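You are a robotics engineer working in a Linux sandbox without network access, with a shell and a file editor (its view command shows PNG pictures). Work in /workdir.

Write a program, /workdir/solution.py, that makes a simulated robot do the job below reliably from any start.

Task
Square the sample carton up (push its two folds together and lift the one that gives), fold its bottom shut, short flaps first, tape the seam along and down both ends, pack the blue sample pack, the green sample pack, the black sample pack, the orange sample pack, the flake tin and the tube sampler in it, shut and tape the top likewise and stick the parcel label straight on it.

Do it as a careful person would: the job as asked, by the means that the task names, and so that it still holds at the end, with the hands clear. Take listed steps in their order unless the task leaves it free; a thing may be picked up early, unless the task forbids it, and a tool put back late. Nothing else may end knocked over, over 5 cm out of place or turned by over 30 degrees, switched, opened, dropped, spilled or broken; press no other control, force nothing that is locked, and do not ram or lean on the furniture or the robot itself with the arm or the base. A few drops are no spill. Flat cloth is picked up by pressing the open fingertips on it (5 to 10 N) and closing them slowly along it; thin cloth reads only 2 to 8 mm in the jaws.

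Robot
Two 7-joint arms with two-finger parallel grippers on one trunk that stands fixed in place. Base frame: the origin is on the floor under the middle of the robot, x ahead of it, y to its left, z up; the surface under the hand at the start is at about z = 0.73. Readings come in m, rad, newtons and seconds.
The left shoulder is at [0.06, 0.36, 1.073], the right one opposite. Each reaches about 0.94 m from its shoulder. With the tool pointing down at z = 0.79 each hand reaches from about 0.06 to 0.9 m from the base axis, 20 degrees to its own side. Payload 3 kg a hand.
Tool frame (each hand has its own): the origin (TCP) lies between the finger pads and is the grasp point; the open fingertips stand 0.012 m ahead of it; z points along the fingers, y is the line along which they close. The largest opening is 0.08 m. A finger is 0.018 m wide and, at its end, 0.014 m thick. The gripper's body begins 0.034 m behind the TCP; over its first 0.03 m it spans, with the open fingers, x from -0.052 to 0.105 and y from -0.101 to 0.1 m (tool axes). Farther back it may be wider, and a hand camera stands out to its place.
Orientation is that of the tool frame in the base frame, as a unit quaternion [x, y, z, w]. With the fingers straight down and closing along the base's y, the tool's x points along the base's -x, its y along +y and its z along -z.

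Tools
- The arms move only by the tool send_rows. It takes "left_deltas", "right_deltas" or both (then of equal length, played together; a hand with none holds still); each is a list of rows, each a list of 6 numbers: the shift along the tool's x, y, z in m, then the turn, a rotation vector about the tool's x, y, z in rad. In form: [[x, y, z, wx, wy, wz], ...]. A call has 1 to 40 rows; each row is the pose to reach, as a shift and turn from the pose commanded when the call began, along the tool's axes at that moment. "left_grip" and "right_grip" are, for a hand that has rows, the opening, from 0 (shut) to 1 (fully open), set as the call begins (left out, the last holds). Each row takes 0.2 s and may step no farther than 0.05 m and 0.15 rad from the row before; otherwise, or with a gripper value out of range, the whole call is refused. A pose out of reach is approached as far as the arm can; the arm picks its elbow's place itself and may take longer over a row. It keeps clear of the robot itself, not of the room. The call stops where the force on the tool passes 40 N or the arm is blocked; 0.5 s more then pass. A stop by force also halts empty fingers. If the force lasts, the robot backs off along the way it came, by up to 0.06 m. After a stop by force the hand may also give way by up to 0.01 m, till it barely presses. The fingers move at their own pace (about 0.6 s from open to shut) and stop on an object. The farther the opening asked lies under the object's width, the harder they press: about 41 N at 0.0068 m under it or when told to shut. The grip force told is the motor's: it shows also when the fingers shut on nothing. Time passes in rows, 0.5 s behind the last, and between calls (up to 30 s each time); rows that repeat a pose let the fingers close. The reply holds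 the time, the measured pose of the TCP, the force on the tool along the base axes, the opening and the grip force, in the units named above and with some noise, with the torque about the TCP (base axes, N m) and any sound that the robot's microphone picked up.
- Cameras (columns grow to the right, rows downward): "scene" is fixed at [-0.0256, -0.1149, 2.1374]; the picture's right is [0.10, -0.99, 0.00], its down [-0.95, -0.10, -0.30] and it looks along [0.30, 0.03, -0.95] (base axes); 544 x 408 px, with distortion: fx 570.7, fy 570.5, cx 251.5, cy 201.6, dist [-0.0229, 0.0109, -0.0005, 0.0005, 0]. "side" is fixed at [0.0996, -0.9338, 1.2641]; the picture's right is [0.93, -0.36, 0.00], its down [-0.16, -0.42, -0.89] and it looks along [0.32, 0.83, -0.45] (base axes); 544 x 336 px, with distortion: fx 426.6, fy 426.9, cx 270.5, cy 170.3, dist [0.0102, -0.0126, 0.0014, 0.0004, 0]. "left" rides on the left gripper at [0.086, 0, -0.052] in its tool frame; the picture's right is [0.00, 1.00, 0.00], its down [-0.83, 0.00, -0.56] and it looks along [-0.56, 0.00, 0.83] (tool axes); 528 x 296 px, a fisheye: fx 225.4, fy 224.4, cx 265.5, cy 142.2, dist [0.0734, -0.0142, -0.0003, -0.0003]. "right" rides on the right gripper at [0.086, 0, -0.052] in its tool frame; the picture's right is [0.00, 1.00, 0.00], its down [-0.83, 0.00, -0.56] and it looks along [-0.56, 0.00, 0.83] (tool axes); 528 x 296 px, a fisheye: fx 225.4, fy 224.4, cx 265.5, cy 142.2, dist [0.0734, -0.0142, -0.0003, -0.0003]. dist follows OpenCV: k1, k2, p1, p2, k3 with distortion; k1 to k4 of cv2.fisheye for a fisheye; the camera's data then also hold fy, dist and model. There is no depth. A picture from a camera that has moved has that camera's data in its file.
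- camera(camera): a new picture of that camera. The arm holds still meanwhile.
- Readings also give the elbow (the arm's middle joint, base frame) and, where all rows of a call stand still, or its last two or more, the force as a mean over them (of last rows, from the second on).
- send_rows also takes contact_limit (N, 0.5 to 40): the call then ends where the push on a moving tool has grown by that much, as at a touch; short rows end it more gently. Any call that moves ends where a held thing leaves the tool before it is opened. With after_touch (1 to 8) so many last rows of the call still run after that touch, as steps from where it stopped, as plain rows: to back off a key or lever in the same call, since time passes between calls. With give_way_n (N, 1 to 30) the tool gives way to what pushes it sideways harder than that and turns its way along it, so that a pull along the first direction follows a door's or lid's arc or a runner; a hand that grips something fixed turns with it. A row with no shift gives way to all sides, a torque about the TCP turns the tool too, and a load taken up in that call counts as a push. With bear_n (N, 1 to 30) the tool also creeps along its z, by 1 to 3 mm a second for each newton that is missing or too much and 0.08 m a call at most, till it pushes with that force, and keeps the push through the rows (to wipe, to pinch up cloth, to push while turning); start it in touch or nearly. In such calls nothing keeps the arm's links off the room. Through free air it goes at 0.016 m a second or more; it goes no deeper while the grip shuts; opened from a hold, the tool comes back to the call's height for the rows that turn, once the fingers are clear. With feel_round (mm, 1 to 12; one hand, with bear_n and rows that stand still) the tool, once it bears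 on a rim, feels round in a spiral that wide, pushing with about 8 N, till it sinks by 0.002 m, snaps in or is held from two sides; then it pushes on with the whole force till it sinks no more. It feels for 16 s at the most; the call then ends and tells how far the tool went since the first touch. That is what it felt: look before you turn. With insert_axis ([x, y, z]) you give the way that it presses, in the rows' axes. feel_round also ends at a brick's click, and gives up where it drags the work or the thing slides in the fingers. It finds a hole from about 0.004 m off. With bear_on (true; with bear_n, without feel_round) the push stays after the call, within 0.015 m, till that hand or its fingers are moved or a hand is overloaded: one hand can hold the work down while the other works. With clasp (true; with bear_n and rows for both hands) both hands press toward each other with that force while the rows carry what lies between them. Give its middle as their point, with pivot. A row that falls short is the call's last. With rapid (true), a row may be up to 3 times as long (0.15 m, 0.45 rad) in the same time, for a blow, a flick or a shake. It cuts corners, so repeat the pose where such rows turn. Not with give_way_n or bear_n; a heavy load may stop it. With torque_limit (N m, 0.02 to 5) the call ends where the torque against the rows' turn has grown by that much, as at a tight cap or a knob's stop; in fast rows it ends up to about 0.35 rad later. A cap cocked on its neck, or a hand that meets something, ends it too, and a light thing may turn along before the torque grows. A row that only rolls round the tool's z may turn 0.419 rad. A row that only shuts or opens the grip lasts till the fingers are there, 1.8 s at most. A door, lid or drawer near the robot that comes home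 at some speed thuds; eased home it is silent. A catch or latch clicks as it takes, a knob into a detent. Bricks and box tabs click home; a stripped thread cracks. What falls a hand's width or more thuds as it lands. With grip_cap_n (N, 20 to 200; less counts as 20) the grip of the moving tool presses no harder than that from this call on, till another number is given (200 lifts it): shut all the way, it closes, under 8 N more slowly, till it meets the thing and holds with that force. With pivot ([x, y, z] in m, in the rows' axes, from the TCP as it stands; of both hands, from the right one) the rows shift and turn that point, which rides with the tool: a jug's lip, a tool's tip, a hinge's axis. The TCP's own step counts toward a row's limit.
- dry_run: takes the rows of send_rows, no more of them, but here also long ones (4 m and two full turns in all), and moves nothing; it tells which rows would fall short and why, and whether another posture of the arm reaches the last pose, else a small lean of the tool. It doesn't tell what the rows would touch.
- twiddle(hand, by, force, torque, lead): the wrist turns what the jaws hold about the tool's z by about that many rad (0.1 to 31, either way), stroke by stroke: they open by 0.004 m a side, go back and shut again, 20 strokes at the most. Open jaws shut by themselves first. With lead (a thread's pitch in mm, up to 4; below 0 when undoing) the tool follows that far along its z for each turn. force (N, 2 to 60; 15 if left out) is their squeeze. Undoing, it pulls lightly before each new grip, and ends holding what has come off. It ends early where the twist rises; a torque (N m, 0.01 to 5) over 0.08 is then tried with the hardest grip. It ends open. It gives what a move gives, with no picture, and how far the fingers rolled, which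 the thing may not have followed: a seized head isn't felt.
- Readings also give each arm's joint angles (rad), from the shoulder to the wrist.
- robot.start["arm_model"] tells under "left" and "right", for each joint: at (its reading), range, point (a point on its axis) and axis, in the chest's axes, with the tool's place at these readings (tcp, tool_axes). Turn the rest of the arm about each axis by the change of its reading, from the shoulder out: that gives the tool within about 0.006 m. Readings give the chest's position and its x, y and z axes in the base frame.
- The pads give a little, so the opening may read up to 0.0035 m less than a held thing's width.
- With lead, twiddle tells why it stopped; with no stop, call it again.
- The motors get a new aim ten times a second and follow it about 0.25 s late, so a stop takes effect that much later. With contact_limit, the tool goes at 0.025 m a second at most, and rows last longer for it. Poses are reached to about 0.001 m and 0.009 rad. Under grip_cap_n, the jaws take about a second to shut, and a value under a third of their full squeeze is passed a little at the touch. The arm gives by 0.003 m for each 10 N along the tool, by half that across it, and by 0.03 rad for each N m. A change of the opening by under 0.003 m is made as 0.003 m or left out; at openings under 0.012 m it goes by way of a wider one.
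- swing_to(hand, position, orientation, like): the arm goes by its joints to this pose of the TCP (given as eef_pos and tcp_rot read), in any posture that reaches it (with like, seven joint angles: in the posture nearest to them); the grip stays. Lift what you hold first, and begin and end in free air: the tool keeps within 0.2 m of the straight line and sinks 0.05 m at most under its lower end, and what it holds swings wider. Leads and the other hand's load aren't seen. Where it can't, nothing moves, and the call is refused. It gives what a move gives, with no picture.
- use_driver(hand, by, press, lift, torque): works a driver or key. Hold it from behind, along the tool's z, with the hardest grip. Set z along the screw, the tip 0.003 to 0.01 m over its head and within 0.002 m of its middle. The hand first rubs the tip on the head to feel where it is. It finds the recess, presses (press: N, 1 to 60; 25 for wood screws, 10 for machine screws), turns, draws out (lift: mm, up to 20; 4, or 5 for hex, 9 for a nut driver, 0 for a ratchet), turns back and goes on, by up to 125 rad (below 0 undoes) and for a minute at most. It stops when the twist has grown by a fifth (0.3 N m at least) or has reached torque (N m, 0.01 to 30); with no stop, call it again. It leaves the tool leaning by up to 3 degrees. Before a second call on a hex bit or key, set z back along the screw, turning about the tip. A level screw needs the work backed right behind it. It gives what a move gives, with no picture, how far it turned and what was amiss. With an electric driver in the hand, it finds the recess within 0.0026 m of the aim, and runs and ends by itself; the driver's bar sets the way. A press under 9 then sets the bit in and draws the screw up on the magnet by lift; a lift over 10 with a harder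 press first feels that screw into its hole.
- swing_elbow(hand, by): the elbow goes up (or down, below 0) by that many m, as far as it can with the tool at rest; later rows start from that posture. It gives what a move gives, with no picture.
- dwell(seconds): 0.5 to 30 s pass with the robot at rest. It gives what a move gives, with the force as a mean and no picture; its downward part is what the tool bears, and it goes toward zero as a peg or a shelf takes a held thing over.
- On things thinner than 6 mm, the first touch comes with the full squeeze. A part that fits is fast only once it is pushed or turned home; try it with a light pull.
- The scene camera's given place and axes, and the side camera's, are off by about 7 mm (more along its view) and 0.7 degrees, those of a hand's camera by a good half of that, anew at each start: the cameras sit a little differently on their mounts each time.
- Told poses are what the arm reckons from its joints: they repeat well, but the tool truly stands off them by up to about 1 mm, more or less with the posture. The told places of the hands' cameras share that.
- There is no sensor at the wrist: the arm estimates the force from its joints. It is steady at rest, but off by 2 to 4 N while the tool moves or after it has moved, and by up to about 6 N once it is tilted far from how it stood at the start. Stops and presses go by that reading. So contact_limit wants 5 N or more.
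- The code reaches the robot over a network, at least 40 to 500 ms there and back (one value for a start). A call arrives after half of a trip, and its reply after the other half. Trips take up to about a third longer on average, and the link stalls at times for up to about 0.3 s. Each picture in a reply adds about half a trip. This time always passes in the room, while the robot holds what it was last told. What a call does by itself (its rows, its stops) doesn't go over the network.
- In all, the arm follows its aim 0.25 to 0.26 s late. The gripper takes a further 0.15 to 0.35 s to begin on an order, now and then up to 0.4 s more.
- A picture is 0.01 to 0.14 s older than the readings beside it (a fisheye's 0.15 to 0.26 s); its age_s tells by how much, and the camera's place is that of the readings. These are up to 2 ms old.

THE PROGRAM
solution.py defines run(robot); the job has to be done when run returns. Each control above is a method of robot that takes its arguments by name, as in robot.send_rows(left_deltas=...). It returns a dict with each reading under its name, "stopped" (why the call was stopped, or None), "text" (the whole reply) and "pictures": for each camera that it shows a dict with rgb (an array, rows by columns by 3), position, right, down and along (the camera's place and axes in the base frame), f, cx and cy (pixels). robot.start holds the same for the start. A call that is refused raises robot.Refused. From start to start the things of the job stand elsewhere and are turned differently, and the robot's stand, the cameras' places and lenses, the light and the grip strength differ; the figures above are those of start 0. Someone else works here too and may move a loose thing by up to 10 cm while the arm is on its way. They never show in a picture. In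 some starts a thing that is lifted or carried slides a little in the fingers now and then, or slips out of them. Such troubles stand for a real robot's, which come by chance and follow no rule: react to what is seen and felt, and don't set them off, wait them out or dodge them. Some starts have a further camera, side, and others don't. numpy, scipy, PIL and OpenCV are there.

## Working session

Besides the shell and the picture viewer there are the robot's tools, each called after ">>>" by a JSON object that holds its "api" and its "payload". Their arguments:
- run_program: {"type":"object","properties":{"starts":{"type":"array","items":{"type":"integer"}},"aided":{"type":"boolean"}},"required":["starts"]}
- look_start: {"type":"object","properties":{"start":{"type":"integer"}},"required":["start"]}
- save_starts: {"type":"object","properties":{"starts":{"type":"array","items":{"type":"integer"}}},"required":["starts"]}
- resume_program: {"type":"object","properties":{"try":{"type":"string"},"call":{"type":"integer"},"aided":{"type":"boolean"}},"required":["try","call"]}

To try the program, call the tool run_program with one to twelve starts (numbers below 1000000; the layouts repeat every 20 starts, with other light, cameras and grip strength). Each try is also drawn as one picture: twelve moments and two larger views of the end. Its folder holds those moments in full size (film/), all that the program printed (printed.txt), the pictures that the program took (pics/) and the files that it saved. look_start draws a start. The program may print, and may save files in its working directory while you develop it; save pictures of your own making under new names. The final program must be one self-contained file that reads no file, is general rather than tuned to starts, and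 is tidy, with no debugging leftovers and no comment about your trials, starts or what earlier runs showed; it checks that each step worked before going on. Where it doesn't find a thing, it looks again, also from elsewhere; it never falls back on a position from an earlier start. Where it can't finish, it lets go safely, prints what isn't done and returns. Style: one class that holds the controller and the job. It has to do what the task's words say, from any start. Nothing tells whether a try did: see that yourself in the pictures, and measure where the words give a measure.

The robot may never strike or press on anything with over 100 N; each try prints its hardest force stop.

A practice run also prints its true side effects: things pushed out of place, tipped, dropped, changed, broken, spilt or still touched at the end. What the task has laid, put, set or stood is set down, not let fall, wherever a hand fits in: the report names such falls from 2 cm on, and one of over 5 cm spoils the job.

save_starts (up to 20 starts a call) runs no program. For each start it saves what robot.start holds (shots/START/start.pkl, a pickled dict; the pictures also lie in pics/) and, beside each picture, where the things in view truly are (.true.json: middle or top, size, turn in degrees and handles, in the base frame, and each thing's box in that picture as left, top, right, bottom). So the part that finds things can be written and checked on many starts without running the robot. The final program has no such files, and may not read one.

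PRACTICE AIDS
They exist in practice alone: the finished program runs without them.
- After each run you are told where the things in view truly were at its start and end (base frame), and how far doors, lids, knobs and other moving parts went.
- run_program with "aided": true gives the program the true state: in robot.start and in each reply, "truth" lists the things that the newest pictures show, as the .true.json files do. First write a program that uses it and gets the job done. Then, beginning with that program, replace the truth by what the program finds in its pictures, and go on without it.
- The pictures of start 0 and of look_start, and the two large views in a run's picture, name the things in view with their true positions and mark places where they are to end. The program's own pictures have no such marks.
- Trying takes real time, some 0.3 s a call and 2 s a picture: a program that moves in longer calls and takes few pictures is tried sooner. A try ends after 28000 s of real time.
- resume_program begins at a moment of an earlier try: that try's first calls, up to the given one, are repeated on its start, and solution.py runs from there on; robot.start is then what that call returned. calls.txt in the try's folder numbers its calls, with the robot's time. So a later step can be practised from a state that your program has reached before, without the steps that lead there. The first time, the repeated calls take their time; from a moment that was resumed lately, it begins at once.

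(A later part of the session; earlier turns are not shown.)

```bash
cd /workdir && cat src/p4_job.py src/p4b_tape.py src/p5_station.py
```

```text
    # ------------------------------------------------------------------ surveying

    def survey(self):
        """Find the flat carton, fit the hand cameras' seats on its outline, and find what stands around it."""
        for ahead in (0.47, 0.38, 0.58):
            self.approach({hand: [(vec(ahead, 0, 1.23) + OUTWARD[hand] * 0.22, grasp_axes(-X))] for hand in HANDS}, 0.08)
            above = [self.picture(hand) for hand in HANDS]
            guess = self.find_flat_carton(above, vec(ahead + 0.08, -0.05), 0.3)
            if guess is not None:
                middle = vec(*guess[:2], TABLE) + heading(guess[2]) * WIDTH / 2
                views = self.look({hand: middle + OUTWARD[hand] * 0.27 for hand in HANDS}, [(180, 180), (150, 210)], 0, 0.3)
                views += self.look(dict.fromkeys(HANDS, middle), [(100, 265), (125, 235)], 0, 0.42)
                self.lying, share = self.fit(views, self.brown, lying_carton, guess, (0.02, 0.02, 5, 0.01),
                                             (9, 6, 4, 3, 2, 2), calibrate=True)
                self.note('flat', self.lying, share, self.mount)
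                self.places = {'board': self.find_board(above[:1] + views[:1], middle + Y * 0.3),
                               'gun': self.find_gun(views[1::2], middle - Y * 0.25, 0.2),
                               'label': self.find_label(above[1:] + views[1:2], middle - Y * 0.42, 0.2)}
                if share > 0.6 and all(place is not None for place in self.places.values()):
                    self.places['leaflet'] = self.find_leaflet(above, vec(self.places['board'][0] + 0.225, middle[1] + 0.05))
                    self.note(self.places)
                    return self.mark_things()
        raise RuntimeError('the things of the job were not all found')

    def mark_things(self):
        """Put blocks round the things that the arms have to keep clear of."""
        gun, label = self.places['gun'], self.places['label']
        self.things.update(
            board=flat_blocks(TABLE, (*BOARD[:2], 0.04))(*self.places['board']),
            gun=np.array([level_block(*gun[:2], gun[2] + turn, TABLE, (0.102, 0.06, 0.055)) for turn in (0, 60, 120)]
                         + [level_block(*(gun - spin(Z, gun[2]) @ (0.04, 0.026, 0))[:2], gun[2], TABLE, (0.3, 0.04, 0.045))]),
            feeder=flat_blocks(TABLE, (0.14, 0.12, FEEDER))(*(label + heading(label[2]) * 0.02)),
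            leaflet=leaflet_blocks(*self.places['leaflet'], 0.15))

    def view_carton(self, shape, guess, spread, hands=HANDS):
        """Look at the carton from both sides, and from others if it is not made out. Gives the shape's values."""
        sides = [(120, 240), (90, 270), (150, 210), (60, 300)]
        for attempt in range(3):
            middle = shape(*guess)[:, 0].mean(0)
            views = self.look(dict.fromkeys(hands, middle), sides[attempt:], 0, 0.38 + 0.03 * attempt)
            values = self.refit(views, self.brown, shape, guess, spread, 0.45, reaches=(10, 6, 4, 3, 2))
            if values is not None:
                return values
        raise RuntimeError('the carton was not found')

    # ------------------------------------------------------------------ setting the carton up

    def make_room(self):
        """Slide the flat carton, if need be, till the fingers fit in at both folds. Tells which hand pushes, and its tilt."""
        outline = [(ahead, aside, 0.02) for ahead, half in ((-0.137, 0.045), (0.298, 0.016), (0.262, 0.13), (-0.112, 0.13))
                   for aside in np.linspace(-half, half, 9)]
        for _ in range(3):
            root, axes = vec(*self.lying[:2], TABLE), spin(Z, self.lying[2])
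            shifts = sorted(product(np.r_[-0.01:0.02:0.005, 0.02:0.09:0.02], np.arange(-4, 5) * 0.015, [0]), key=np.linalg.norm)
            gaps = self.clearance(root + (np.array(shifts)[:, None] + outline) @ axes.T).min(1)
            shifts = [axes @ shift for shift, gap in zip(shifts, gaps) if gap > 0.001 + 0.002 * any(np.round(shift, 4))]
            shift, *pushing = self.rank(
                lambda by, *rest: {hand: way[2::4] for hand, way in squaring_plan(self.lying + np.r_[by, 0], *rest).items()},
                product(shifts, HANDS[::-1], (12, -12)), enough=0.25)[0]
            if np.linalg.norm(shift) < 0.001:
                return pushing
            self.drag(root + axes @ (WIDTH / 2, 0, 0.008), shift)
            self.lying = self.view_carton(lying_carton, self.lying + np.r_[shift, 0], (0.01, 0.01, 4, 0.01))
        raise RuntimeError('there is no room at the folds')

    def drag(self, point, shift):
        def build(hand, turn):
            return {hand: pressing(point, heading(turn), 0, 1) + pressing(point + shift, heading(turn), 0, 1)[1:]}

        (hand, way), = self.begin(build, product(HANDS, (180, 90, 270)), 0.08).items()
        self.move({hand: way[1:2]})
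        self.bear(hand, 8)
        self.shift(hand, shift, step=0.008, bear_n=8)
        self.shift(hand, Z * 0.05)

    def square_up(self):
        """Push the folds together, lift the one that gives, and bend the creases on till the carton stays square."""
        pusher, tilt = self.make_room()
        root, along = vec(*self.lying[:2], TABLE), heading(self.lying[2])
        stop, plan = OTHER[pusher], squaring_plan(self.lying, pusher, tilt)
        self.approach(plan, {pusher: 0, stop: 0.064})
        self.move(portion(plan, 1, 2), rest=1)
        if self.move(portion(plan, 2, 3), step=0.006, contact_limit=7):
            raise RuntimeError('something lies beside a fold')
        self.move(portion(plan, 3, 4), step=0.004, rest=1)
        self.move(portion(plan, 4), step=0.008)
        self.bear(pusher, 24)
        top = shifted((self.aim[pusher][0], frame(-Z, -along)), -along * 0.125)
        top[0][2] = TABLE + WIDTH + 2 * CARD + TIP
        self.move({stop: [shifted(self.aim[stop], -along * 0.015), shifted(top, Z * 0.03 - along * 0.19), shifted(top, Z * 0.03)]})
        self.move({stop: [shifted(top, Z * 0.003)]}, step=0.01)
        self.bear(stop, 22)
        self.move({pusher: [shifted(self.aim[pusher], Z * 0.01 + along * 0.01), shifted(self.aim[pusher], Z * 0.12 + along * 0.06)]})
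        self.lying[:2] += along[:2] * ((top[0] - root) @ along + 0.014)
        self.overbend(stop, 99)

    def overbend(self, hand, corner):
        """With the fingertips on the upper wall, bend the carton on as far as it goes, and let it spring back."""
        def way(angles, lifts):
            return [shifted(start, (along * np.cos(angle) + Z * np.sin(angle) - slant) * WIDTH + Z * lift)
                    for angle, lift in zip(np.radians(angles), lifts)]

        start, along = self.aim[hand], heading(self.lying[2])
        slant = along * np.cos(np.radians(corner)) + Z * np.sin(np.radians(corner))
        self.move({hand: way(np.linspace(corner, 135, 6), np.linspace(0, 0.001, 6))}, step=0.008)
        self.call('dwell', seconds=10)
        self.move({hand: way((128, 120, 110, 100, 100), (0.002, 0.004, 0.007, 0.01, 0.06))}, step=0.01)
        self.lying = self.view_carton(lying_carton, vec(*self.lying[:3], 90), (0.01, 0.01, 4, 8))

    def stand_up(self):
        """Stand the squared carton on its top flaps where every later step is within reach."""
        self.station = self.choose_station(self.lying)
        foot, along = vec(*self.station[:2], TABLE), heading(self.station[2])
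        (hand, way), = self.begin(partial(stand_up_plan, self.lying, foot, along), PINCHES, 0.032).items()
        self.move({hand: way[1:2]})
        self.move({hand: way[2:3]}, step=0.015, rest=1)
        if self.squeeze(hand, 0) < 0.001:
            raise RuntimeError('the flap was not caught')
        self.move({hand: way[3:-1]}, step=0.025, turn=0.1)
        self.move({hand: way[-1:]}, step=0.008, rest=1)
        self.squeeze(hand, 0.032)
        self.shift(hand, -self.aim[hand][1][:, 2] * 0.05)
        self.rim_height, self.standing = HIGH_RIM, vec(*foot[:2], bearing(along), 90, 0, 0, 0, 0)
        self.see_carton()

    # ------------------------------------------------------------------ folding

    def carton_shape(self, *values):
        return standing_carton(self.rim_height, *values)

    def carton_axes(self):
        """The middle of the standing carton's rim, and the directions along and across its seam."""
        along = heading(self.standing[2])
        return vec(*self.standing[:2], TABLE + self.rim_height), along, np.cross(Z, along)

    def see_carton(self, flaps=None, hands=HANDS):
        guess = self.standing if flaps is None else np.r_[self.standing[:4], flaps]
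        self.standing = self.view_carton(self.carton_shape, guess, (0.01, 0.01, 4, 3, 10, 10, 10, 10), hands)
        return self.carton_axes()

    def work_astride(self, turn, points, seconds, leave, apart=0, goal=None):
        """Both hands go through the points at two facing sides of the carton, stay so long and leave by other points.

        With a goal, they slide the carton there before they leave.
        """
        def build(side, *stages):
            plans = [astride(vec(*place[:2], TABLE + self.rim_height), heading(place[2] + side), points, apart) for place, points in stages]
            return {hand: [pose for plan in plans for pose in plan[hand]] for hand in HANDS}

        start = self.standing[:3].copy()
        goal = start if goal is None else vec(*goal[:2], start[2] + wrap(goal[2] - start[2], 180))
        slide = [(place, points[-1:]) for place in np.linspace(start, goal, 6)[1:] if (goal != start).any()]
        side, = self.rank(lambda side: build(side, (start, points), *slide), zip((turn, turn + 180)))[0]
        plan = build(side, (start, points))
        self.approach(build(side, (start, points), *slide), 0 if apart else 0.048)
        self.move(portion(plan, 1, 2), step=0.02)
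        self.move(portion(plan, 2), step=0.008)
        self.call('dwell', seconds=seconds)
        if slide:
            self.move(build(side, *slide), step=0.008, turn=0.05, rest=1)
            self.standing[:3] = goal
        self.move(build(side, (goal, leave)), step=0.025)

    def spread_long_flaps(self):
        """Bend the long flaps outward, so that they stay out of the way, and bring the carton to its station by them."""
        self.work_astride(90, spreading(WIDTH / 2, 7), 1, [(0.13, 0.13, 20)], goal=self.station)
        self.see_carton([-52, self.standing[5], -52, self.standing[7]])

    def fold_bottom(self):
        """Bend the short flaps in so far that they stay down, and fold the long ones over them."""
        self.work_astride(0, closing(LENGTH / 2, 0.028, 15) + [(0.074, -0.034, 15)], 10, [(0.08, 0.02, 15), (0.15, 0.13, 10)])
        points = closing(WIDTH / 2, 0.088, 30)
        # Where the long flaps meet the edges of the short ones, these slip down only if they are given time.
        points[5:8] = *np.linspace(points[5], points[6], 45), *np.linspace(points[6], points[7], 30)
        self.work_astride(90, points, 10, [(0.05, 0.05, 30), (0.1, 0.14, 30)], 10)
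        self.see_carton([45, 80, 45, 80])

    def fold_top(self):
        """Fold the short flaps in, and hold them down on the goods while the long ones go over them."""
        rim, along, across = self.carton_axes()
        end, side, holder = self.rank(lambda end, side, holder: folding_plan(rim, along * end, across * side, holder), FOLDS)[0]
        along, across = along * end, across * side
        plan = astride(rim, along * OUTWARD[holder][1], closing(LENGTH / 2, 0.058, 15) + [(0.074, -0.004, 15)])
        self.approach(plan, 0.048)
        self.move(portion(plan, 1, 2), step=0.02)
        self.move(portion(plan, 2), step=0.008)
        self.call('dwell', seconds=8)
        for hand, way, grip, step, force in long_flap_stages(rim, along, across, holder):
            self.move({hand: way}, grip, step)
            if force:
                self.bear(hand, force)
        self.call('dwell', seconds=10)
        self.move(astride(rim, across * OUTWARD[holder][1], [(0.05, 0.05, 30), (0.1, 0.14, 30)]), step=0.02)
        self.see_carton([45, 80, 45, 80])

    # ------------------------------------------------------------------ taping

    def take_gun(self):
        """Look at the tape gun from over its handle, take it and lift it."""
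        for _ in range(4):
            grip = gun_grip(self.places['gun'])
            self.approach({'right': [shifted(grip, Z * 0.13), shifted(grip, Z * 0.05)]}, 0.048)
            place = self.find_gun([self.picture('right')], self.places['gun'], 0.13)
            if place is None:
                place = self.find_gun(self.look({'right': grip[0]}, zip((180, 150, 210)), 0, 0.42), self.places['gun'], 0.25)
            if place is None:
                continue
            self.places['gun'] = place
            if np.linalg.norm(gun_grip(place)[0] - grip[0]) > 0.015:
                continue
            grip = gun_grip(place)
            self.move({'right': [shifted(grip, Z * 0.04), grip]}, step=0.015, rest=2)
            if abs(self.squeeze('right', 0) - 0.022) < 0.004:
                self.picture('right')
                self.things.pop('gun', None)
                self.radii['right'], self.seat = LADEN, SEAT
                self.shift('right', Z * 0.05, step=0.01)
                self.shift('right', Z * 0.3, step=0.03)
                return
            self.squeeze('right', 0.048)
            self.shift('right', Z * 0.1)
        raise RuntimeError('the tape gun could not be taken')

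    def put_gun_back(self):
        grip = gun_grip(self.places['gun'], self.seat)
        self.approach({'right': [shifted(grip, Z * 0.35), shifted(grip, Z * 0.1)]})
        self.move({'right': [shifted(grip, Z * 0.025)]}, step=0.03, rest=2)
        self.move({'right': [shifted(grip, -Z * 0.002)]}, step=0.004, contact_limit=6)
        self.squeeze('right', 0.048)
        self.shift('right', Z * 0.13)
        self.radii['right'] = BARE
        self.mark_things()

    def lean_on(self, plan, holds, angles):
        """The left hand comes down on the carton in one of the ways that leave room for the gun, and bears on it.

        Its fingers follow the long flaps through these angles: fingers that slid on them would drag the carton.
        """
        def build(*hold):
            pose = plan(*hold)['left'][0]
            return {'left': [shifted(pose, Z * 0.1), pose]}

        low = self.begin(build, self.rank(plan, holds), 0.078, ('right',))['left'][1]
        for angle in np.radians(angles):
            width = WIDTH - 2 * (0.068 * np.sin(angle) - CARD * np.cos(angle))
            self.move({'left': [shifted(low, Z * (0.068 * np.cos(angle) - 0.002))]}, width, 0.015)
        self.bear('left', 22)

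    def see_seam(self):
        """Tell from the left hand's picture, as it holds the flaps shut, just where the carton and its seam are."""
        views = [self.picture('left')]
        self.standing = self.fit(views, self.brown, self.carton_shape, np.r_[self.standing[:4], [90] * 4],
                                 (0.01, 0.01, 4) + (0.1,) * 5, (24, 16, 10, 6, 4, 3, 2))[0]
        rim, along, across = self.carton_axes()
        ends, part = np.array(list(product(np.arange(-0.015, 0.0151, 0.0005), repeat=2))), np.linspace(0, 1, 45)[:, None]
        lines = rim + Z * CARD + along * (part - 0.5) * 0.21 + across * (ends @ np.c_[1 - part, part].T)[..., None]
        light = self.values_at(views, lambda view: view['light'] - cv2.blur(view['light'], (9, 9)), lines)[0].mean(1)
        near, far = ends[light.argmin()]
        self.note('seam', self.standing, near, far, light.min())
        if light.min() < -0.06:
            self.standing[:3] += (*across[:2] * (near + far) / 2, np.degrees((far - near) / 0.21))
        self.note('seam', self.standing)

    def stand_back(self, across):
        self.move({'left': [shifted(self.aim['left'], Z * 0.03), shifted(self.aim['left'], Z * 0.08 + across * 0.08)]})
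        self.park('left')

    def roll(self, points, step=0.006):
        rim, along, _ = self.carton_axes()
        self.move({'right': stroke(rim, along, points, self.seat)}, step=step, turn=0.04)
        return self.reading['text']

    def feel_roller(self):
        """Touch a flap beside the seam with the roller, to learn how far it stands out of the hand."""
        rim, along, across = self.carton_axes()
        high, low = stroke(rim - across * 0.045, along, [(0.095, 0.028, 80), (0.095, 0, 80)], self.seat)
        self.move({'right': [shifted(high, Z * 0.03), high]}, step=0.02, rest=3)
        free = self.force('right')[2]
        if not self.move({'right': [low]}, step=0.002, contact_limit=6):
            raise RuntimeError('the roller did not meet the carton')
        height = self.pose('right')[0][2] - low[0][2] + (self.force('right')[2] - free) * 0.00005
        self.note('roller', height - CARD - 0.0125)
        self.seat = shifted(self.seat, X * (CARD + 0.0125 - height))
        self.roll([(0.12, 0.04, 85), (0.15, 0.03, 88)], 0.02)

    def tape_seam(self):
        """Run the tape up the far end, along the seam and down the near end while the left hand steadies the carton."""
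        self.park('left')
        self.take_gun()
        self.picture('right')
        rim, along, across = self.see_carton(hands=('left',))
        self.park('left')
        self.approach({'right': stroke(rim, along, FAR_END[:2] + SEAM + NEAR_END[-1:])})
        self.lean_on(partial(far_end_plan, rim, along), FAR_END_HOLDS, (40, 48, 56, 64, 72, 80, 88))
        self.see_seam()
        self.picture('right')
        self.feel_roller()
        self.roll(FAR_END[1:2], 0.025)
        self.roll(FAR_END[2:3], 0.004)
        self.roll(FAR_END[3:4])
        self.roll(FAR_END[4:7], 0.003)
        self.roll(FAR_END[7:])
        self.stand_back(across)
        self.roll(SEAM)
        self.lean_on(partial(near_end_plan, *self.carton_axes()[:2]), NEAR_END_HOLDS, (60, 88))
        self.roll(NEAR_END[:2], 0.003)
        self.roll(NEAR_END[2:4], 0.003)
        self.roll(NEAR_END[4:5], 0.003)
        self.roll(NEAR_END[5:])
        for point in CUT:
            if 'snap' in self.roll([point]):
                break
        self.roll([(-0.16, -0.05, 48)], 0.01)
        self.roll([(-0.16, 0.1, 55)], 0.025)
        self.picture('right')
        self.stand_back(across)
        self.put_gun_back()

    # ------------------------------------------------------------------ turning over

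    def turn_over(self):
        """Slide the carton round till two walls face the hands, clasp it between them and roll it over."""
        def build(foot, azimuth, quarter):
            return turn_over_plan(foot, heading(azimuth), *(vec(LENGTH, WIDTH) / 2 + CARD)[::-1 if quarter else 1])

        feet = sorted(self.free_feet(), key=lambda foot: np.linalg.norm(foot[:2] - self.standing[:2]))
        foot, azimuth, quarter = self.rank(lambda *clasp: {hand: way[::3] for hand, way in build(*clasp).items()},
                                             product(feet, (90, 80, 100), (0, 90)), enough=0.45)[0]
        self.work_astride(0, [(0.085, height, 15) for height in (0.1, 0.015, CARD - 0.003)], 0.5, [(0.1, 0.1, 15)],
                          goal=vec(*foot[:2], azimuth - quarter))
        self.see_carton([90] * 4)
        azimuth += wrap(self.standing[2] - azimuth, 90)
        plan = build(vec(*self.standing[:2], TABLE), azimuth, quarter)
        self.approach({hand: [shifted(way[0], Z * 0.15), *way] for hand, way in plan.items()}, 0.056)
        self.move(portion(plan, 0, 2), step=0.02)
        self.move(portion(plan, 2, 3), step=0.004, rest=10, bear_n=10, clasp=True)
        self.move(portion(plan, 3, 4), step=0.006, bear_n=10, clasp=True)
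        self.move(portion(plan, 4, 10), step=0.015, turn=0.08, bear_n=10, clasp=True)
        self.move(portion(plan, 10, -2), step=0.015, turn=0.08, bear_n=10, clasp=True)
        self.move(portion(plan, -2, -1), step=0.005, rest=1, bear_n=10, clasp=True)
        self.move(portion(plan, -1), step=0.01)
        self.move({hand: [shifted(way[-1], Z * 0.2)] for hand, way in plan.items()})
        self.rim_height = LOW_RIM
        self.see_carton([0] * 4)

    def free_feet(self):
        """Places between the board and the gun where the carton can stand and turn."""
        board, gun = self.places['board'], self.places['gun']
        feet = [vec(x, y, TABLE) for x in board[0] + np.arange(-0.075, 0.07, 0.025)
                for y in np.arange(board[1] - 0.25, gun[1] + 0.2, -0.025)]
        ring = np.array([heading(angle) * 0.147 + Z * 0.035 for angle in range(0, 360, 10)])
        return [foot for foot in feet if self.clearance(foot + ring).min() > 0.005]

    def choose_station(self, lying):
        """Where the carton is to stand and how it is turned, so that every later step is within reach."""
        def stages(foot, along):
            across, rims = np.cross(Z, along), (foot + Z * LOW_RIM, foot + Z * HIGH_RIM)
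            yield [{'right': stroke(rims[0], along, [FAR_END[1], FAR_END[-1], NEAR_END[-1], CUT[1]])}]
            for rim in rims:
                yield [far_end_plan(rim, along, *hold) for hold in FAR_END_HOLDS]
                yield [near_end_plan(rim, along, *hold) for hold in NEAR_END_HOLDS]
            yield [folding_plan(rims[0], along * end, across * side, holder) for end, side, holder in FOLDS]
            yield [astride(rims[1], across * side, closing(WIDTH / 2, 0.088, 30)[1::3], 10) for side in (1, -1)]
            for rim in rims:
                yield [astride(rim, across * side, spreading(WIDTH / 2, 7)[1::5]) for side in (1, -1)]
                yield [astride(rim, along * side, closing(LENGTH / 2, 0.058, 15)[1::3]) for side in (1, -1)]
            for side in (1, -1):
                yield [{'left': packing_way(foot + Z * 2 * CARD, along * side, across * other, PACK, 0)} for other in (1, -1)]
            yield [stand_up_plan(lying, foot, along, *pinch) for pinch in PINCHES if pinch[0] == 'right']

        stations = list(product(self.free_feet(), range(15, 70, 5)))
        plans, room, log = [stages(foot, heading(yaw)) for foot, yaw in stations], np.ones(len(stations)), []
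        kept = np.arange(len(stations))
        while (options := [next(plans[index], None) for index in kept])[0]:
            rooms = self.rate_plans(sum(options, []), alone=True)[0].reshape(len(kept), -1).max(1)
            room[kept] = np.minimum(room[kept], rooms) + 0.02 * rooms
            log.append(dict(zip(kept, rooms)))
            kept = kept[np.argsort(-room[kept])][:max(8, int(min(len(kept) * 0.6, (room[kept] > 0.1).sum())))]
        self.note('stations', len(stations), stations[kept[0]], np.array([l[kept[0]] for l in log]).round(1))
        foot, yaw = stations[kept[0]]
        return vec(*foot[:2], yaw)
```

```bash
cd /workdir && cat dev/harness.py dev/build.py dev/lg.sh dev/shot.py dev/an.py; ls dev runs | head -150
```

```text
import base64, os, sys, pickle, time, traceback
np.set_printoptions(precision=4, suppress=True, linewidth=220)


class Dev(Packer):
    count = 0

    def note(self, *items):
        with open('log.txt', 'a') as f:
            print(*[round(float(i), 3) if isinstance(i, (float, np.floating)) else i for i in items], file=f)

    def call(self, control, **a):
        before = {h: (self.joints(h), self.aim[h]) for h in HANDS}
        try:
            reply = Packer.call(self, control, **a)
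        except self.robot.Refused as e:
            self.note('   REFUSED', control, e)
            raise
        self.count += 1
        if control == 'send_rows' and not reply['stopped']:
            for h in HANDS:
                if len(a.get(h + '_deltas', [])) > 3: pickle.dump((h, *before[h], a[h + '_deltas'], self.joints(h)), open('ik.pkl', 'ab'))
        f, names = sys._getframe(1), []
        while f and f.f_code.co_name not in ('run', 'attempt') and len(names) < 3:
            if f.f_code.co_name not in ('move', 'shift', '<listcomp>'): names.append(f.f_code.co_name)
            f = f.f_back
        odd = [l for l in reply.get('text', '').split('\n') if l and not l.startswith(('t:', 'left_', 'right_', 'chest', 'taken', 'right joints', 'left joints', 'truth', 'stops so far'))]
        hands = [h for h in HANDS if h + '_deltas' in a or a.get('hand') == h]
        self.note('#%d %.0fs %s %s' % (self.count, self.reading['t'], '<'.join(names), a.get('camera', '')),
                  *['%s p%s F%s o%.4f' % (h[0], self.pose(h)[0].round(4), self.force(h).round(1), self.opening(h)) for h in hands], ' / '.join(odd)[:260])
        if control == 'camera':
            self.shots = getattr(self, 'shots', []) + [dict(n=self.count, name=a['camera'], pic=reply['pictures'][a['camera']], opening={h: self.opening(h) for h in HANDS},
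                                                            truth=reply.get('truth'), mount=dict(self.mount), hue=dict(self.table_hue))]
            pickle.dump(self.shots[-1], open('shot%03d.pkl' % self.count, 'wb')); self.shots = []
        T = {t['name']: t for t in reply.get('truth') or []}
        old = getattr(self, 'ang', None); old = old if isinstance(old, dict) else {}
        ang = {''.join(w[0].upper() if w in ('bottom', 'top') else w[0] for w in n.split()[2:4]): round(t['now']) for n, t in sorted(T.items()) if 'now' in t and 'carton' in n}
        if 'sample carton' in T: ang['c'] = '%s,%s,%s' % (T['sample carton']['centre'], T['sample carton']['yaw'], T['sample carton']['tilt'])
        if 'sample carton inside' in T: ang['in'] = T['sample carton inside']['top']
        for n, t in T.items():
            if 'gun' in n and self.radii['right'] is LADEN and control == 'camera': ang['gun'] = '%s,%s,%s,inhand%s' % (t['centre'], t['yaw'], t['tilt'], ((vec(*t['handles'][0]) - self.pose('right')[0]) @ self.pose('right')[1]).round(4))
        new = {k: v for k, v in ang.items() if old.get(k) != v and k != 'bw'}
        if new: self.note('      T', *['%s=%s' % (k, str(v).replace(' ', '')) for k, v in new.items()])
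        self.ang = {**old, **ang}
        return reply


def run(robot):
    job = Dev(robot) if STATE is None else Dev.__new__(Dev)
    if STATE is not None:
        job.__dict__.update(pickle.loads(base64.b64decode(STATE)))
        job.robot = robot
        job.__dict__.setdefault('radii', dict.fromkeys(HANDS, BARE))
    for name in STEPS:
        t0 = time.process_time()
        job.note('==== ' + name[:60].replace('\n', ' '))
        try:
            exec(name if name.startswith('job') else 'job.' + name, dict(globals(), job=job))
        except Exception:
            e = sys.exc_info(); print('FAILED in', name[:40], repr(e[1]), [(f.name, f.lineno) for f in traceback.extract_tb(e[2])][2:]); job.note('FAILED', repr(e[1]))
            name = None
        state = {k: v for k, v in job.__dict__.items() if k != 'robot'}
        state['reading'] = {k: v for k, v in job.reading.items() if k not in ('pictures', 'truth')}
        pickle.dump(state, open('state%03d.pkl' % job.count, 'wb'))
        if name is None: break
        print(name[:40], 'done: call', job.count, 't=%.0f' % job.reading['t'], 'cpu %.1f' % (time.process_time() - t0))
#!/usr/bin/env python3
# build.py [-r TRY CALL] step step ...   (no steps: final program)
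import sys,os,base64,py_compile
a=sys.argv[1:]; state=None
if a and a[0]=='-r':
    state=base64.b64encode(open('/workdir/runs/%s/state%03d.pkl'%(a[1],int(a[2])),'rb').read()).decode(); a=a[3:]
a=['job;'+'\n'+open(x[1:]).read() if x[0]=='@' else x for x in a]
src=''.join(open('/workdir/src/'+f).read() for f in sorted(os.listdir('/workdir/src')) if f.endswith('.py'))
src+=open('/workdir/dev/harness.py').read()+'\n\nSTEPS = %r\nSTATE = %r\n'%([s if '(' in s or s.startswith('job') else s+'()' for s in a],state)
open('/workdir/solution.py','w').write(src); py_compile.compile('/workdir/solution.py',doraise=True)
#!/bin/bash
d=$(ls -d /workdir/runs/* | tail -${1:-1} | head -1); echo $d; grep -v "picture<" $d/log.txt | sed -e "s/ o0\.0[0-9]*//g" -e 's/<<module>//' -e 's/  */ /g' | cut -c1-${2:-190}
exec(open('/workdir/dev/an.py').read())
def shot(f,run,n):
    s=pickle.load(open('/workdir/runs/%s/shot%03d.pkl'%(run,n),'rb')); f.mount=s['mount']; f.table_hue=dict(s['hue'])
    for h in HANDS: f.reading[h+'_opening']=s['opening'][h]
    return f.read_picture(s['name'],s['pic']),{t['name']:t for t in s['truth'] or []}
def draw(f,view,blocks=None,sc=2,col=(0,255,255),im=None):
    if im is None: im=cv2.resize(view['rgb'][...,::-1],None,fx=sc,fy=sc,interpolation=cv2.INTER_CUBIC)
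    if blocks is not None:
      for u,v in f.outline_points(view,blocks,None,0.003)[2]:
        u,v=int(round((u+.5)*sc-.5)),int(round((v+.5)*sc-.5))
        if 0<=u<im.shape[1] and 0<=v<im.shape[0]: im[v,u]=col
    return im
exec(open('/workdir/dev/pl.py').read())
names=['g0','g1','g2']+['h%d'%i for i in range(len(HAND_BALLS)-3)]+['a%d'%i for i in range(len(ARM_BALLS))]+['upper','elbow']
def explain(f,plan):
    tr={}; rooms={}
    for h in plan:
        room,post,t=f.rate(h,[plan[h]]); tr[h]=t[:,0]; rooms[h]=room[0]
    out=[]
    if len(tr)==2:
        for i,(l,r) in enumerate(zip(tr['left'],tr['right'])):
            g=np.linalg.norm(l[:,None]-r[None],axis=2)-BARE-BARE[:,None]; a,b=np.unravel_index(g.argmin(),g.shape)
            out.append('%d:%s-%s %.0f'%(i,names[a],names[b],g.min()*1000))
    return {h:round(v,2) for h,v in rooms.items()},out
def load(run,call,k):
    f=Packer(FakeRobot(k)); f.__dict__.update(pickle.load(open('/workdir/runs/%s/state%03d.pkl'%(run,call),'rb'))); f.note=print; return f
def detail(f,plan):
    for h,way in plan.items():
        room,post,t=f.rate(h,[way]); q=post; s=[]
        for (p,a) in way:
            q,sl=f.solve(h,p[None],a[None],q,False); b=f.balls(h,q)[0]; g=f.clearance(b)-BARE
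            s.append('%.2f/%s%.0f'%(sl[0],names[g.argmin()],g.min()*1000))
        print('  ',h,round(room[0],2),' '.join(s))
    print('  ',explain(f,plan)[1])
dev:
an.py
an1.py
an2.py
an3.py
an4.py
an5.py
an6.py
an7.py
base.py
bk.py
bk0.py
build.py
cal.py
cam.py
e1.py
e10.py
e11.py
e12.py
e13.py
e14.py
e15.py
e16.py
e17.py
e18.py
e19.py
e2.py
e20.py
e21.py
e22.py
e23.py
e24.py
e25.py
e26.py
e27.py
e28.py
e29.py
e3.py
e30.py
e31.py
e32.py
e4.py
e5.py
e6.py
e7.py
e8.py
e9.py
fake.py
h1.py
h2.py
harness.py
kin.py
lay.py
lay2.py
lg.sh
mk.sh
mont.py
off.py
pl.py
shot.py
st.py
st1.py
st2.py
st3.py
st4.py
st5.py
st6.py
st7.py
sv.py
x1.py

runs:
002_start0
003_start6
004_start6
005_start6
006_start6
007_start0
008_start0
009_start0
010_start9
011_start6
012_start6
013_start6
014_start6
015_start6
016_start6
017_start6
018_start6
019_start6
020_start6
021_start6
022_start6
023_start6
024_start6
025_start6
026_start6
027_start6
028_start6
029_start6
030_start6
031_start6
032_start6
033_start0
033_start9
034_start12
034_start13
034_start17
034_start4
034_start5
034_start8
035_start6
036_start6
037_start6
038_start6
039_start6
040_start6
041_start6
042_start6
043_start6
044_start6
045_start6
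046_start6
047_start6
048_start6
049_start6
050_start6
051_start6
052_start6
053_start6
054_start6
055_start6
056_start6
057_start6
058_start6
059_start6
060_start6
061_start6
062_start6
```

```bash
cd /workdir && ls runs/060_start6/*.pkl | grep state; python3 dev/build.py -r 060_start6 144 "job.rim_height=HIGH_RIM" "job.see_carton([90]*4)" turn_over
```

```text
runs/060_start6/state121.pkl
runs/060_start6/state144.pkl
```

>>> {"api": "resume_program", "payload": {"try": "060_start6", "call": 144, "aided": true}}

```text
start 6: the program ran to its end; ended at 412 s after 25 calls; force stops 0; side effects: none; picture: runs/063_start6/film.png
truly, at the start (base frame, m): sample carton middle [0.462, -0.043, 0.732], turned -86.0 degrees; sample pack middle [0.351, 0.16, 0.752], turned 0.0 degrees; sample carton inside top [0.417, -0.046, 0.813], turned -86.0 degrees; sample pack middle [0.439, 0.16, 0.752], turned 0.0 degrees; sample pack middle [0.527, 0.16, 0.752], turned 0.0 degrees; sample pack middle [0.615, 0.16, 0.752], turned 0.0 degrees; flake tin middle [0.402, 0.282, 0.753], turned -90.0 degrees; tube sampler middle [0.552, 0.282, 0.757], turned -90.0 degrees; parcel label middle [0.527, -0.57, 0.805], turned -89.0 degrees; sample board middle [0.482, 0.212, 0.735], turned -90.0 degrees; sample carton back top flap middle [0.564, -0.196, 0.741], turned to 0.1 degrees (shut 90.0, open 0.0); sample carton back wall middle [0.473, -0.202, 0.741], turned to 178.0 degrees (shut 90.0, open 0.0); red tape gun middle [0.509, -0.404, 0.759], turned -8.0 degrees; sample carton right wall middle [0.475, -0.237, 0.735], turned to 2.0 degrees (shut 90.0, open 0.0); muslin middle [0.663, 0.44, 0.752], its own corners [[0.67, 0.476, 0.731], [0.763, 0.472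, 0.75], [0.599, 0.44, 0.772], [0.529, 0.456, 0.735]], 20% lying open; sample carton back bottom flap middle [0.382, -0.209, 0.741], turned to 0.1 degrees (shut 90.0, open 0.0)
truly, at the end (base frame, m): sample carton middle [0.455, -0.054, 0.782], turned -1.0 degrees; sample pack middle [0.349, 0.167, 0.752], turned 0.0 degrees; sample carton inside top [0.454, -0.136, 0.738], turned -1.0 degrees; sample pack middle [0.437, 0.167, 0.752], turned 0.0 degrees; sample pack middle [0.525, 0.167, 0.752], turned 0.0 degrees; sample pack middle [0.613, 0.166, 0.752], turned 0.0 degrees; flake tin middle [0.402, 0.288, 0.753], turned -90.0 degrees; tube sampler middle [0.552, 0.287, 0.757], turned -90.0 degrees; parcel label middle [0.527, -0.57, 0.805], turned -89.0 degrees; sample carton back top flap middle [0.453, -0.217, 0.874], turned to 1.0 degrees (shut 90.0, open 0.0); sample carton front top flap middle [0.455, -0.054, 0.874], turned to -0.5 degrees (shut 90.0, open 0.0); sample carton left top flap middle [0.337, -0.134, 0.87], turned to 0.1 degrees (shut 90.0, open 0.0); sample carton right top flap middle [0.571, -0.138, 0.87], turned to -0.0 degrees (shut 90.0, open 0.0); sample carton back wall middle [0.453, -0.218, 0.782], turned to 90.2 degrees (shut 90.0, open 0.0); sample carton left wall middle [0.337, -0.134, 0.782], turned to 89.8 degrees (shut 90.0, open 0.0); sample carton back bottom flap middle [0.453, -0.177, 0.732], turned to 90.1 degrees (shut 90.0, open 0.0)
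truly, parts that move: sample carton back top flap turns from 90 (shut) to 0 (open) degrees: 0.1 at the start, -0.1 to 1.8 on the way, 1 at the end; sample carton back wall turns from 90 (shut) to 0 (open) degrees: 178 at the start, 90.2 to 178 on the way, 90.2 at the end; sample carton right wall turns from 90 (shut) to 0 (open) degrees: 2 at the start, 2 to 89.8 on the way, 89.8 at the end; sample carton back bottom flap turns from 90 (shut) to 0 (open) degrees: 0.1 at the start, 0.1 to 90.2 on the way, 90.1 at the end; sample carton right bottom flap turns from 90 (shut) to 0 (open) degrees: 90 at the start, 89.9 to 90 on the way, 89.9 at the end; sample carton front bottom flap turns from 90 (shut) to 0 (open) degrees: 90.2 at the start, 90.2 to 90.3 on the way, 90.2 at the end; sample carton left bottom flap turns from 90 (shut) to 0 (open) degrees: 90 at the start, 89.9 to 90 on the way, 89.9 at the end; sample carton right top flap turns from 90 (shut) to 0 (open) degrees: -0 at the start, -0 to -0 on the way, -0 at the end
job.rim_height=HIGH_RIM done: call 144 t=363 cpu 0.0
job.see_carton([90]*4) done: call 148 t=361 cpu 0.3
turn_over() done: call 169 t=411 cpu 2.4
```

```bash
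cd /workdir && dev/lg.sh | grep -v "elbow"
```

```text
/workdir/runs/063_start6
==== job.rim_height=HIGH_RIM
==== job.see_carton([90]*4)
rank (120, 240) [ 1. 1. 1. -1.2969]
#145 359s glide<begin<look l p[0.3007 0.0402 1.0652] F[ 0.4 -0.7 -0.6] r p[ 0.3127 -0.2654 1.0562] F[-0.3 -1.6 -0.2] 
 T c=[0.466,-0.045,0.861],174.0,90 in=[0.457,-0.126,0.906]
 T bT=0
refit [ 0.4556 -0.1263 -6.5174 90.7484 90.469 90. 89.5389 90. ] 0.731
==== turn_over()
rank (array([ 0.4561, -0.1379, 0.73 ]), 90, 90) [0.7233 0.8265 0.7233 0.8266]
rank (180,) [1. 0.457]
#149 368s glide<approach<work_astride l p[ 0.3676 -0.1165 1.0238] F[ 0.5 -1.1 -0.4] r p[ 0.543 -0.1353 1.0244] F[-0.4 -1.1 1.5] 
#150 370s work_astride<turn_over l p[ 0.3679 -0.1167 0.9377] F[-2. -1.2 -0.2] r p[ 0.5429 -0.1366 0.9378] F[ 1.6 -2.4 1.2] 
#151 370s work_astride<turn_over l p[ 0.3687 -0.1162 0.9275] F[ 2.4 2. 10.6] r p[ 0.5432 -0.1364 0.9274] F[-4. -4.7 14. ] 
#152 372s work_astride<turn_over 
#153 373s work_astride<turn_over l p[ 0.3688 -0.137 0.9275] F[0.6 4.4 8.9] r p[ 0.5452 -0.1392 0.9274] F[-2.7 -4.7 13.5] 
 T c=[0.459,-0.056,0.861],180.0,90 in=[0.458,-0.138,0.906]
#154 375s work_astride<turn_over l p[ 0.3535 -0.1374 1.0225] F[ 1.1 -0.9 -2.4] r p[ 0.5596 -0.1386 1.0215] F[ 0.1 -2.4 0.2] 
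 T c=[0.459,-0.055,0.861],180.0,90 in=[0.458,-0.137,0.906]
rank (120, 240) [ 1. 1. 1. -1.2969]
#155 380s glide<begin<look l p[ 0.3933 -0.0271 1.1108] F[-1.1 0. -0.7] r p[ 0.3928 -0.247 1.1101] F[-0.2 -0.1 1.1] 
refit [ 0.4564 -0.1352 -0.903 90.0188 93.6948 90. 90.9697 90. ] 0.656
#158 384s glide<approach<turn_over l p[ 0.4586 -0.0138 1.0034] F[ 2. -3.2 -1.4] r p[ 0.4539 -0.2576 1.0032] F[ 0. -1.7 -1. ] 
#159 387s turn_over l p[ 0.4584 -0.0319 0.8529] F[-0.2 -2.2 -0.2] r p[ 0.4541 -0.2403 0.8524] F[-1.6 -1.1 -0.5] 
 T bT=2 fT=-1
#160 390s turn_over l p[ 0.4596 -0.0391 0.8531] F[2. 9.7 1.5] r p[ 0.4542 -0.2327 0.8524] F[ -1.7 -11.2 1.2] 
 T bT=1 fT=0 c=[0.461,-0.054,0.861],179.0,90 in=[0.459,-0.136,0.906]
#161 391s turn_over l p[ 0.4587 -0.0386 0.8724] F[ 3.6 8.1 -0.4] r p[ 0.4544 -0.2322 0.8729] F[ -4.2 -10.6 1.4] 
 T c=[0.46,-0.054,0.881],179.0,90 in=[0.459,-0.135,0.926]
#162 396s turn_over l p[ 0.4566 -0.0394 0.9193] F[ 1.8 8.2 -1.9] r p[ 0.4561 -0.2311 0.9201] F[ 0.5 -12.1 0.2] 
 T c=[0.467,-0.053,0.918],-27.0,90 in=[0.512,-0.135,0.917]
#163 402s turn_over l p[ 0.457 -0.0377 0.8126] F[ 0.3 8.1 -1.9] r p[ 0.4541 -0.2325 0.8142] F[ 0.1 -10.4 -1.9] 
 T c=[0.454,-0.054,0.799],-1.0,90
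#164 404s turn_over l p[ 0.4583 -0.0383 0.7973] F[ 0. 8.6 -0.6] r p[ 0.4555 -0.2326 0.7965] F[ -2.2 -11.5 3.3] 
 T c=[0.456,-0.054,0.784],-1.0,90
#165 405s turn_over l p[ 0.4574 -0.019 0.7971] F[ 1.5 -2. 0.8] r p[ 0.4539 -0.2517 0.7958] F[0.3 0.2 0.3] 
 T c=[0.455,-0.054,0.782],-1.0,90
#166 406s turn_over l p[ 0.4584 -0.0182 0.9964] F[ 0.9 -1.2 -0.4] r p[ 0.4551 -0.2522 0.9949] F[ 0. -1.9 0.1] 
rank (120, 240) [ 1. 1. 1. -1.2969]
#167 411s glide<begin<look l p[ 0.3927 -0.0304 1.0594] F[-0.5 0.3 0.2] r p[ 0.3938 -0.2399 1.0588] F[-1.6 -2.5 0.7] 
refit [ 0.4522 -0.1358 -0.9933 89.7818 0.0168 1.6283 2.123 -0.7306] 0.77
```

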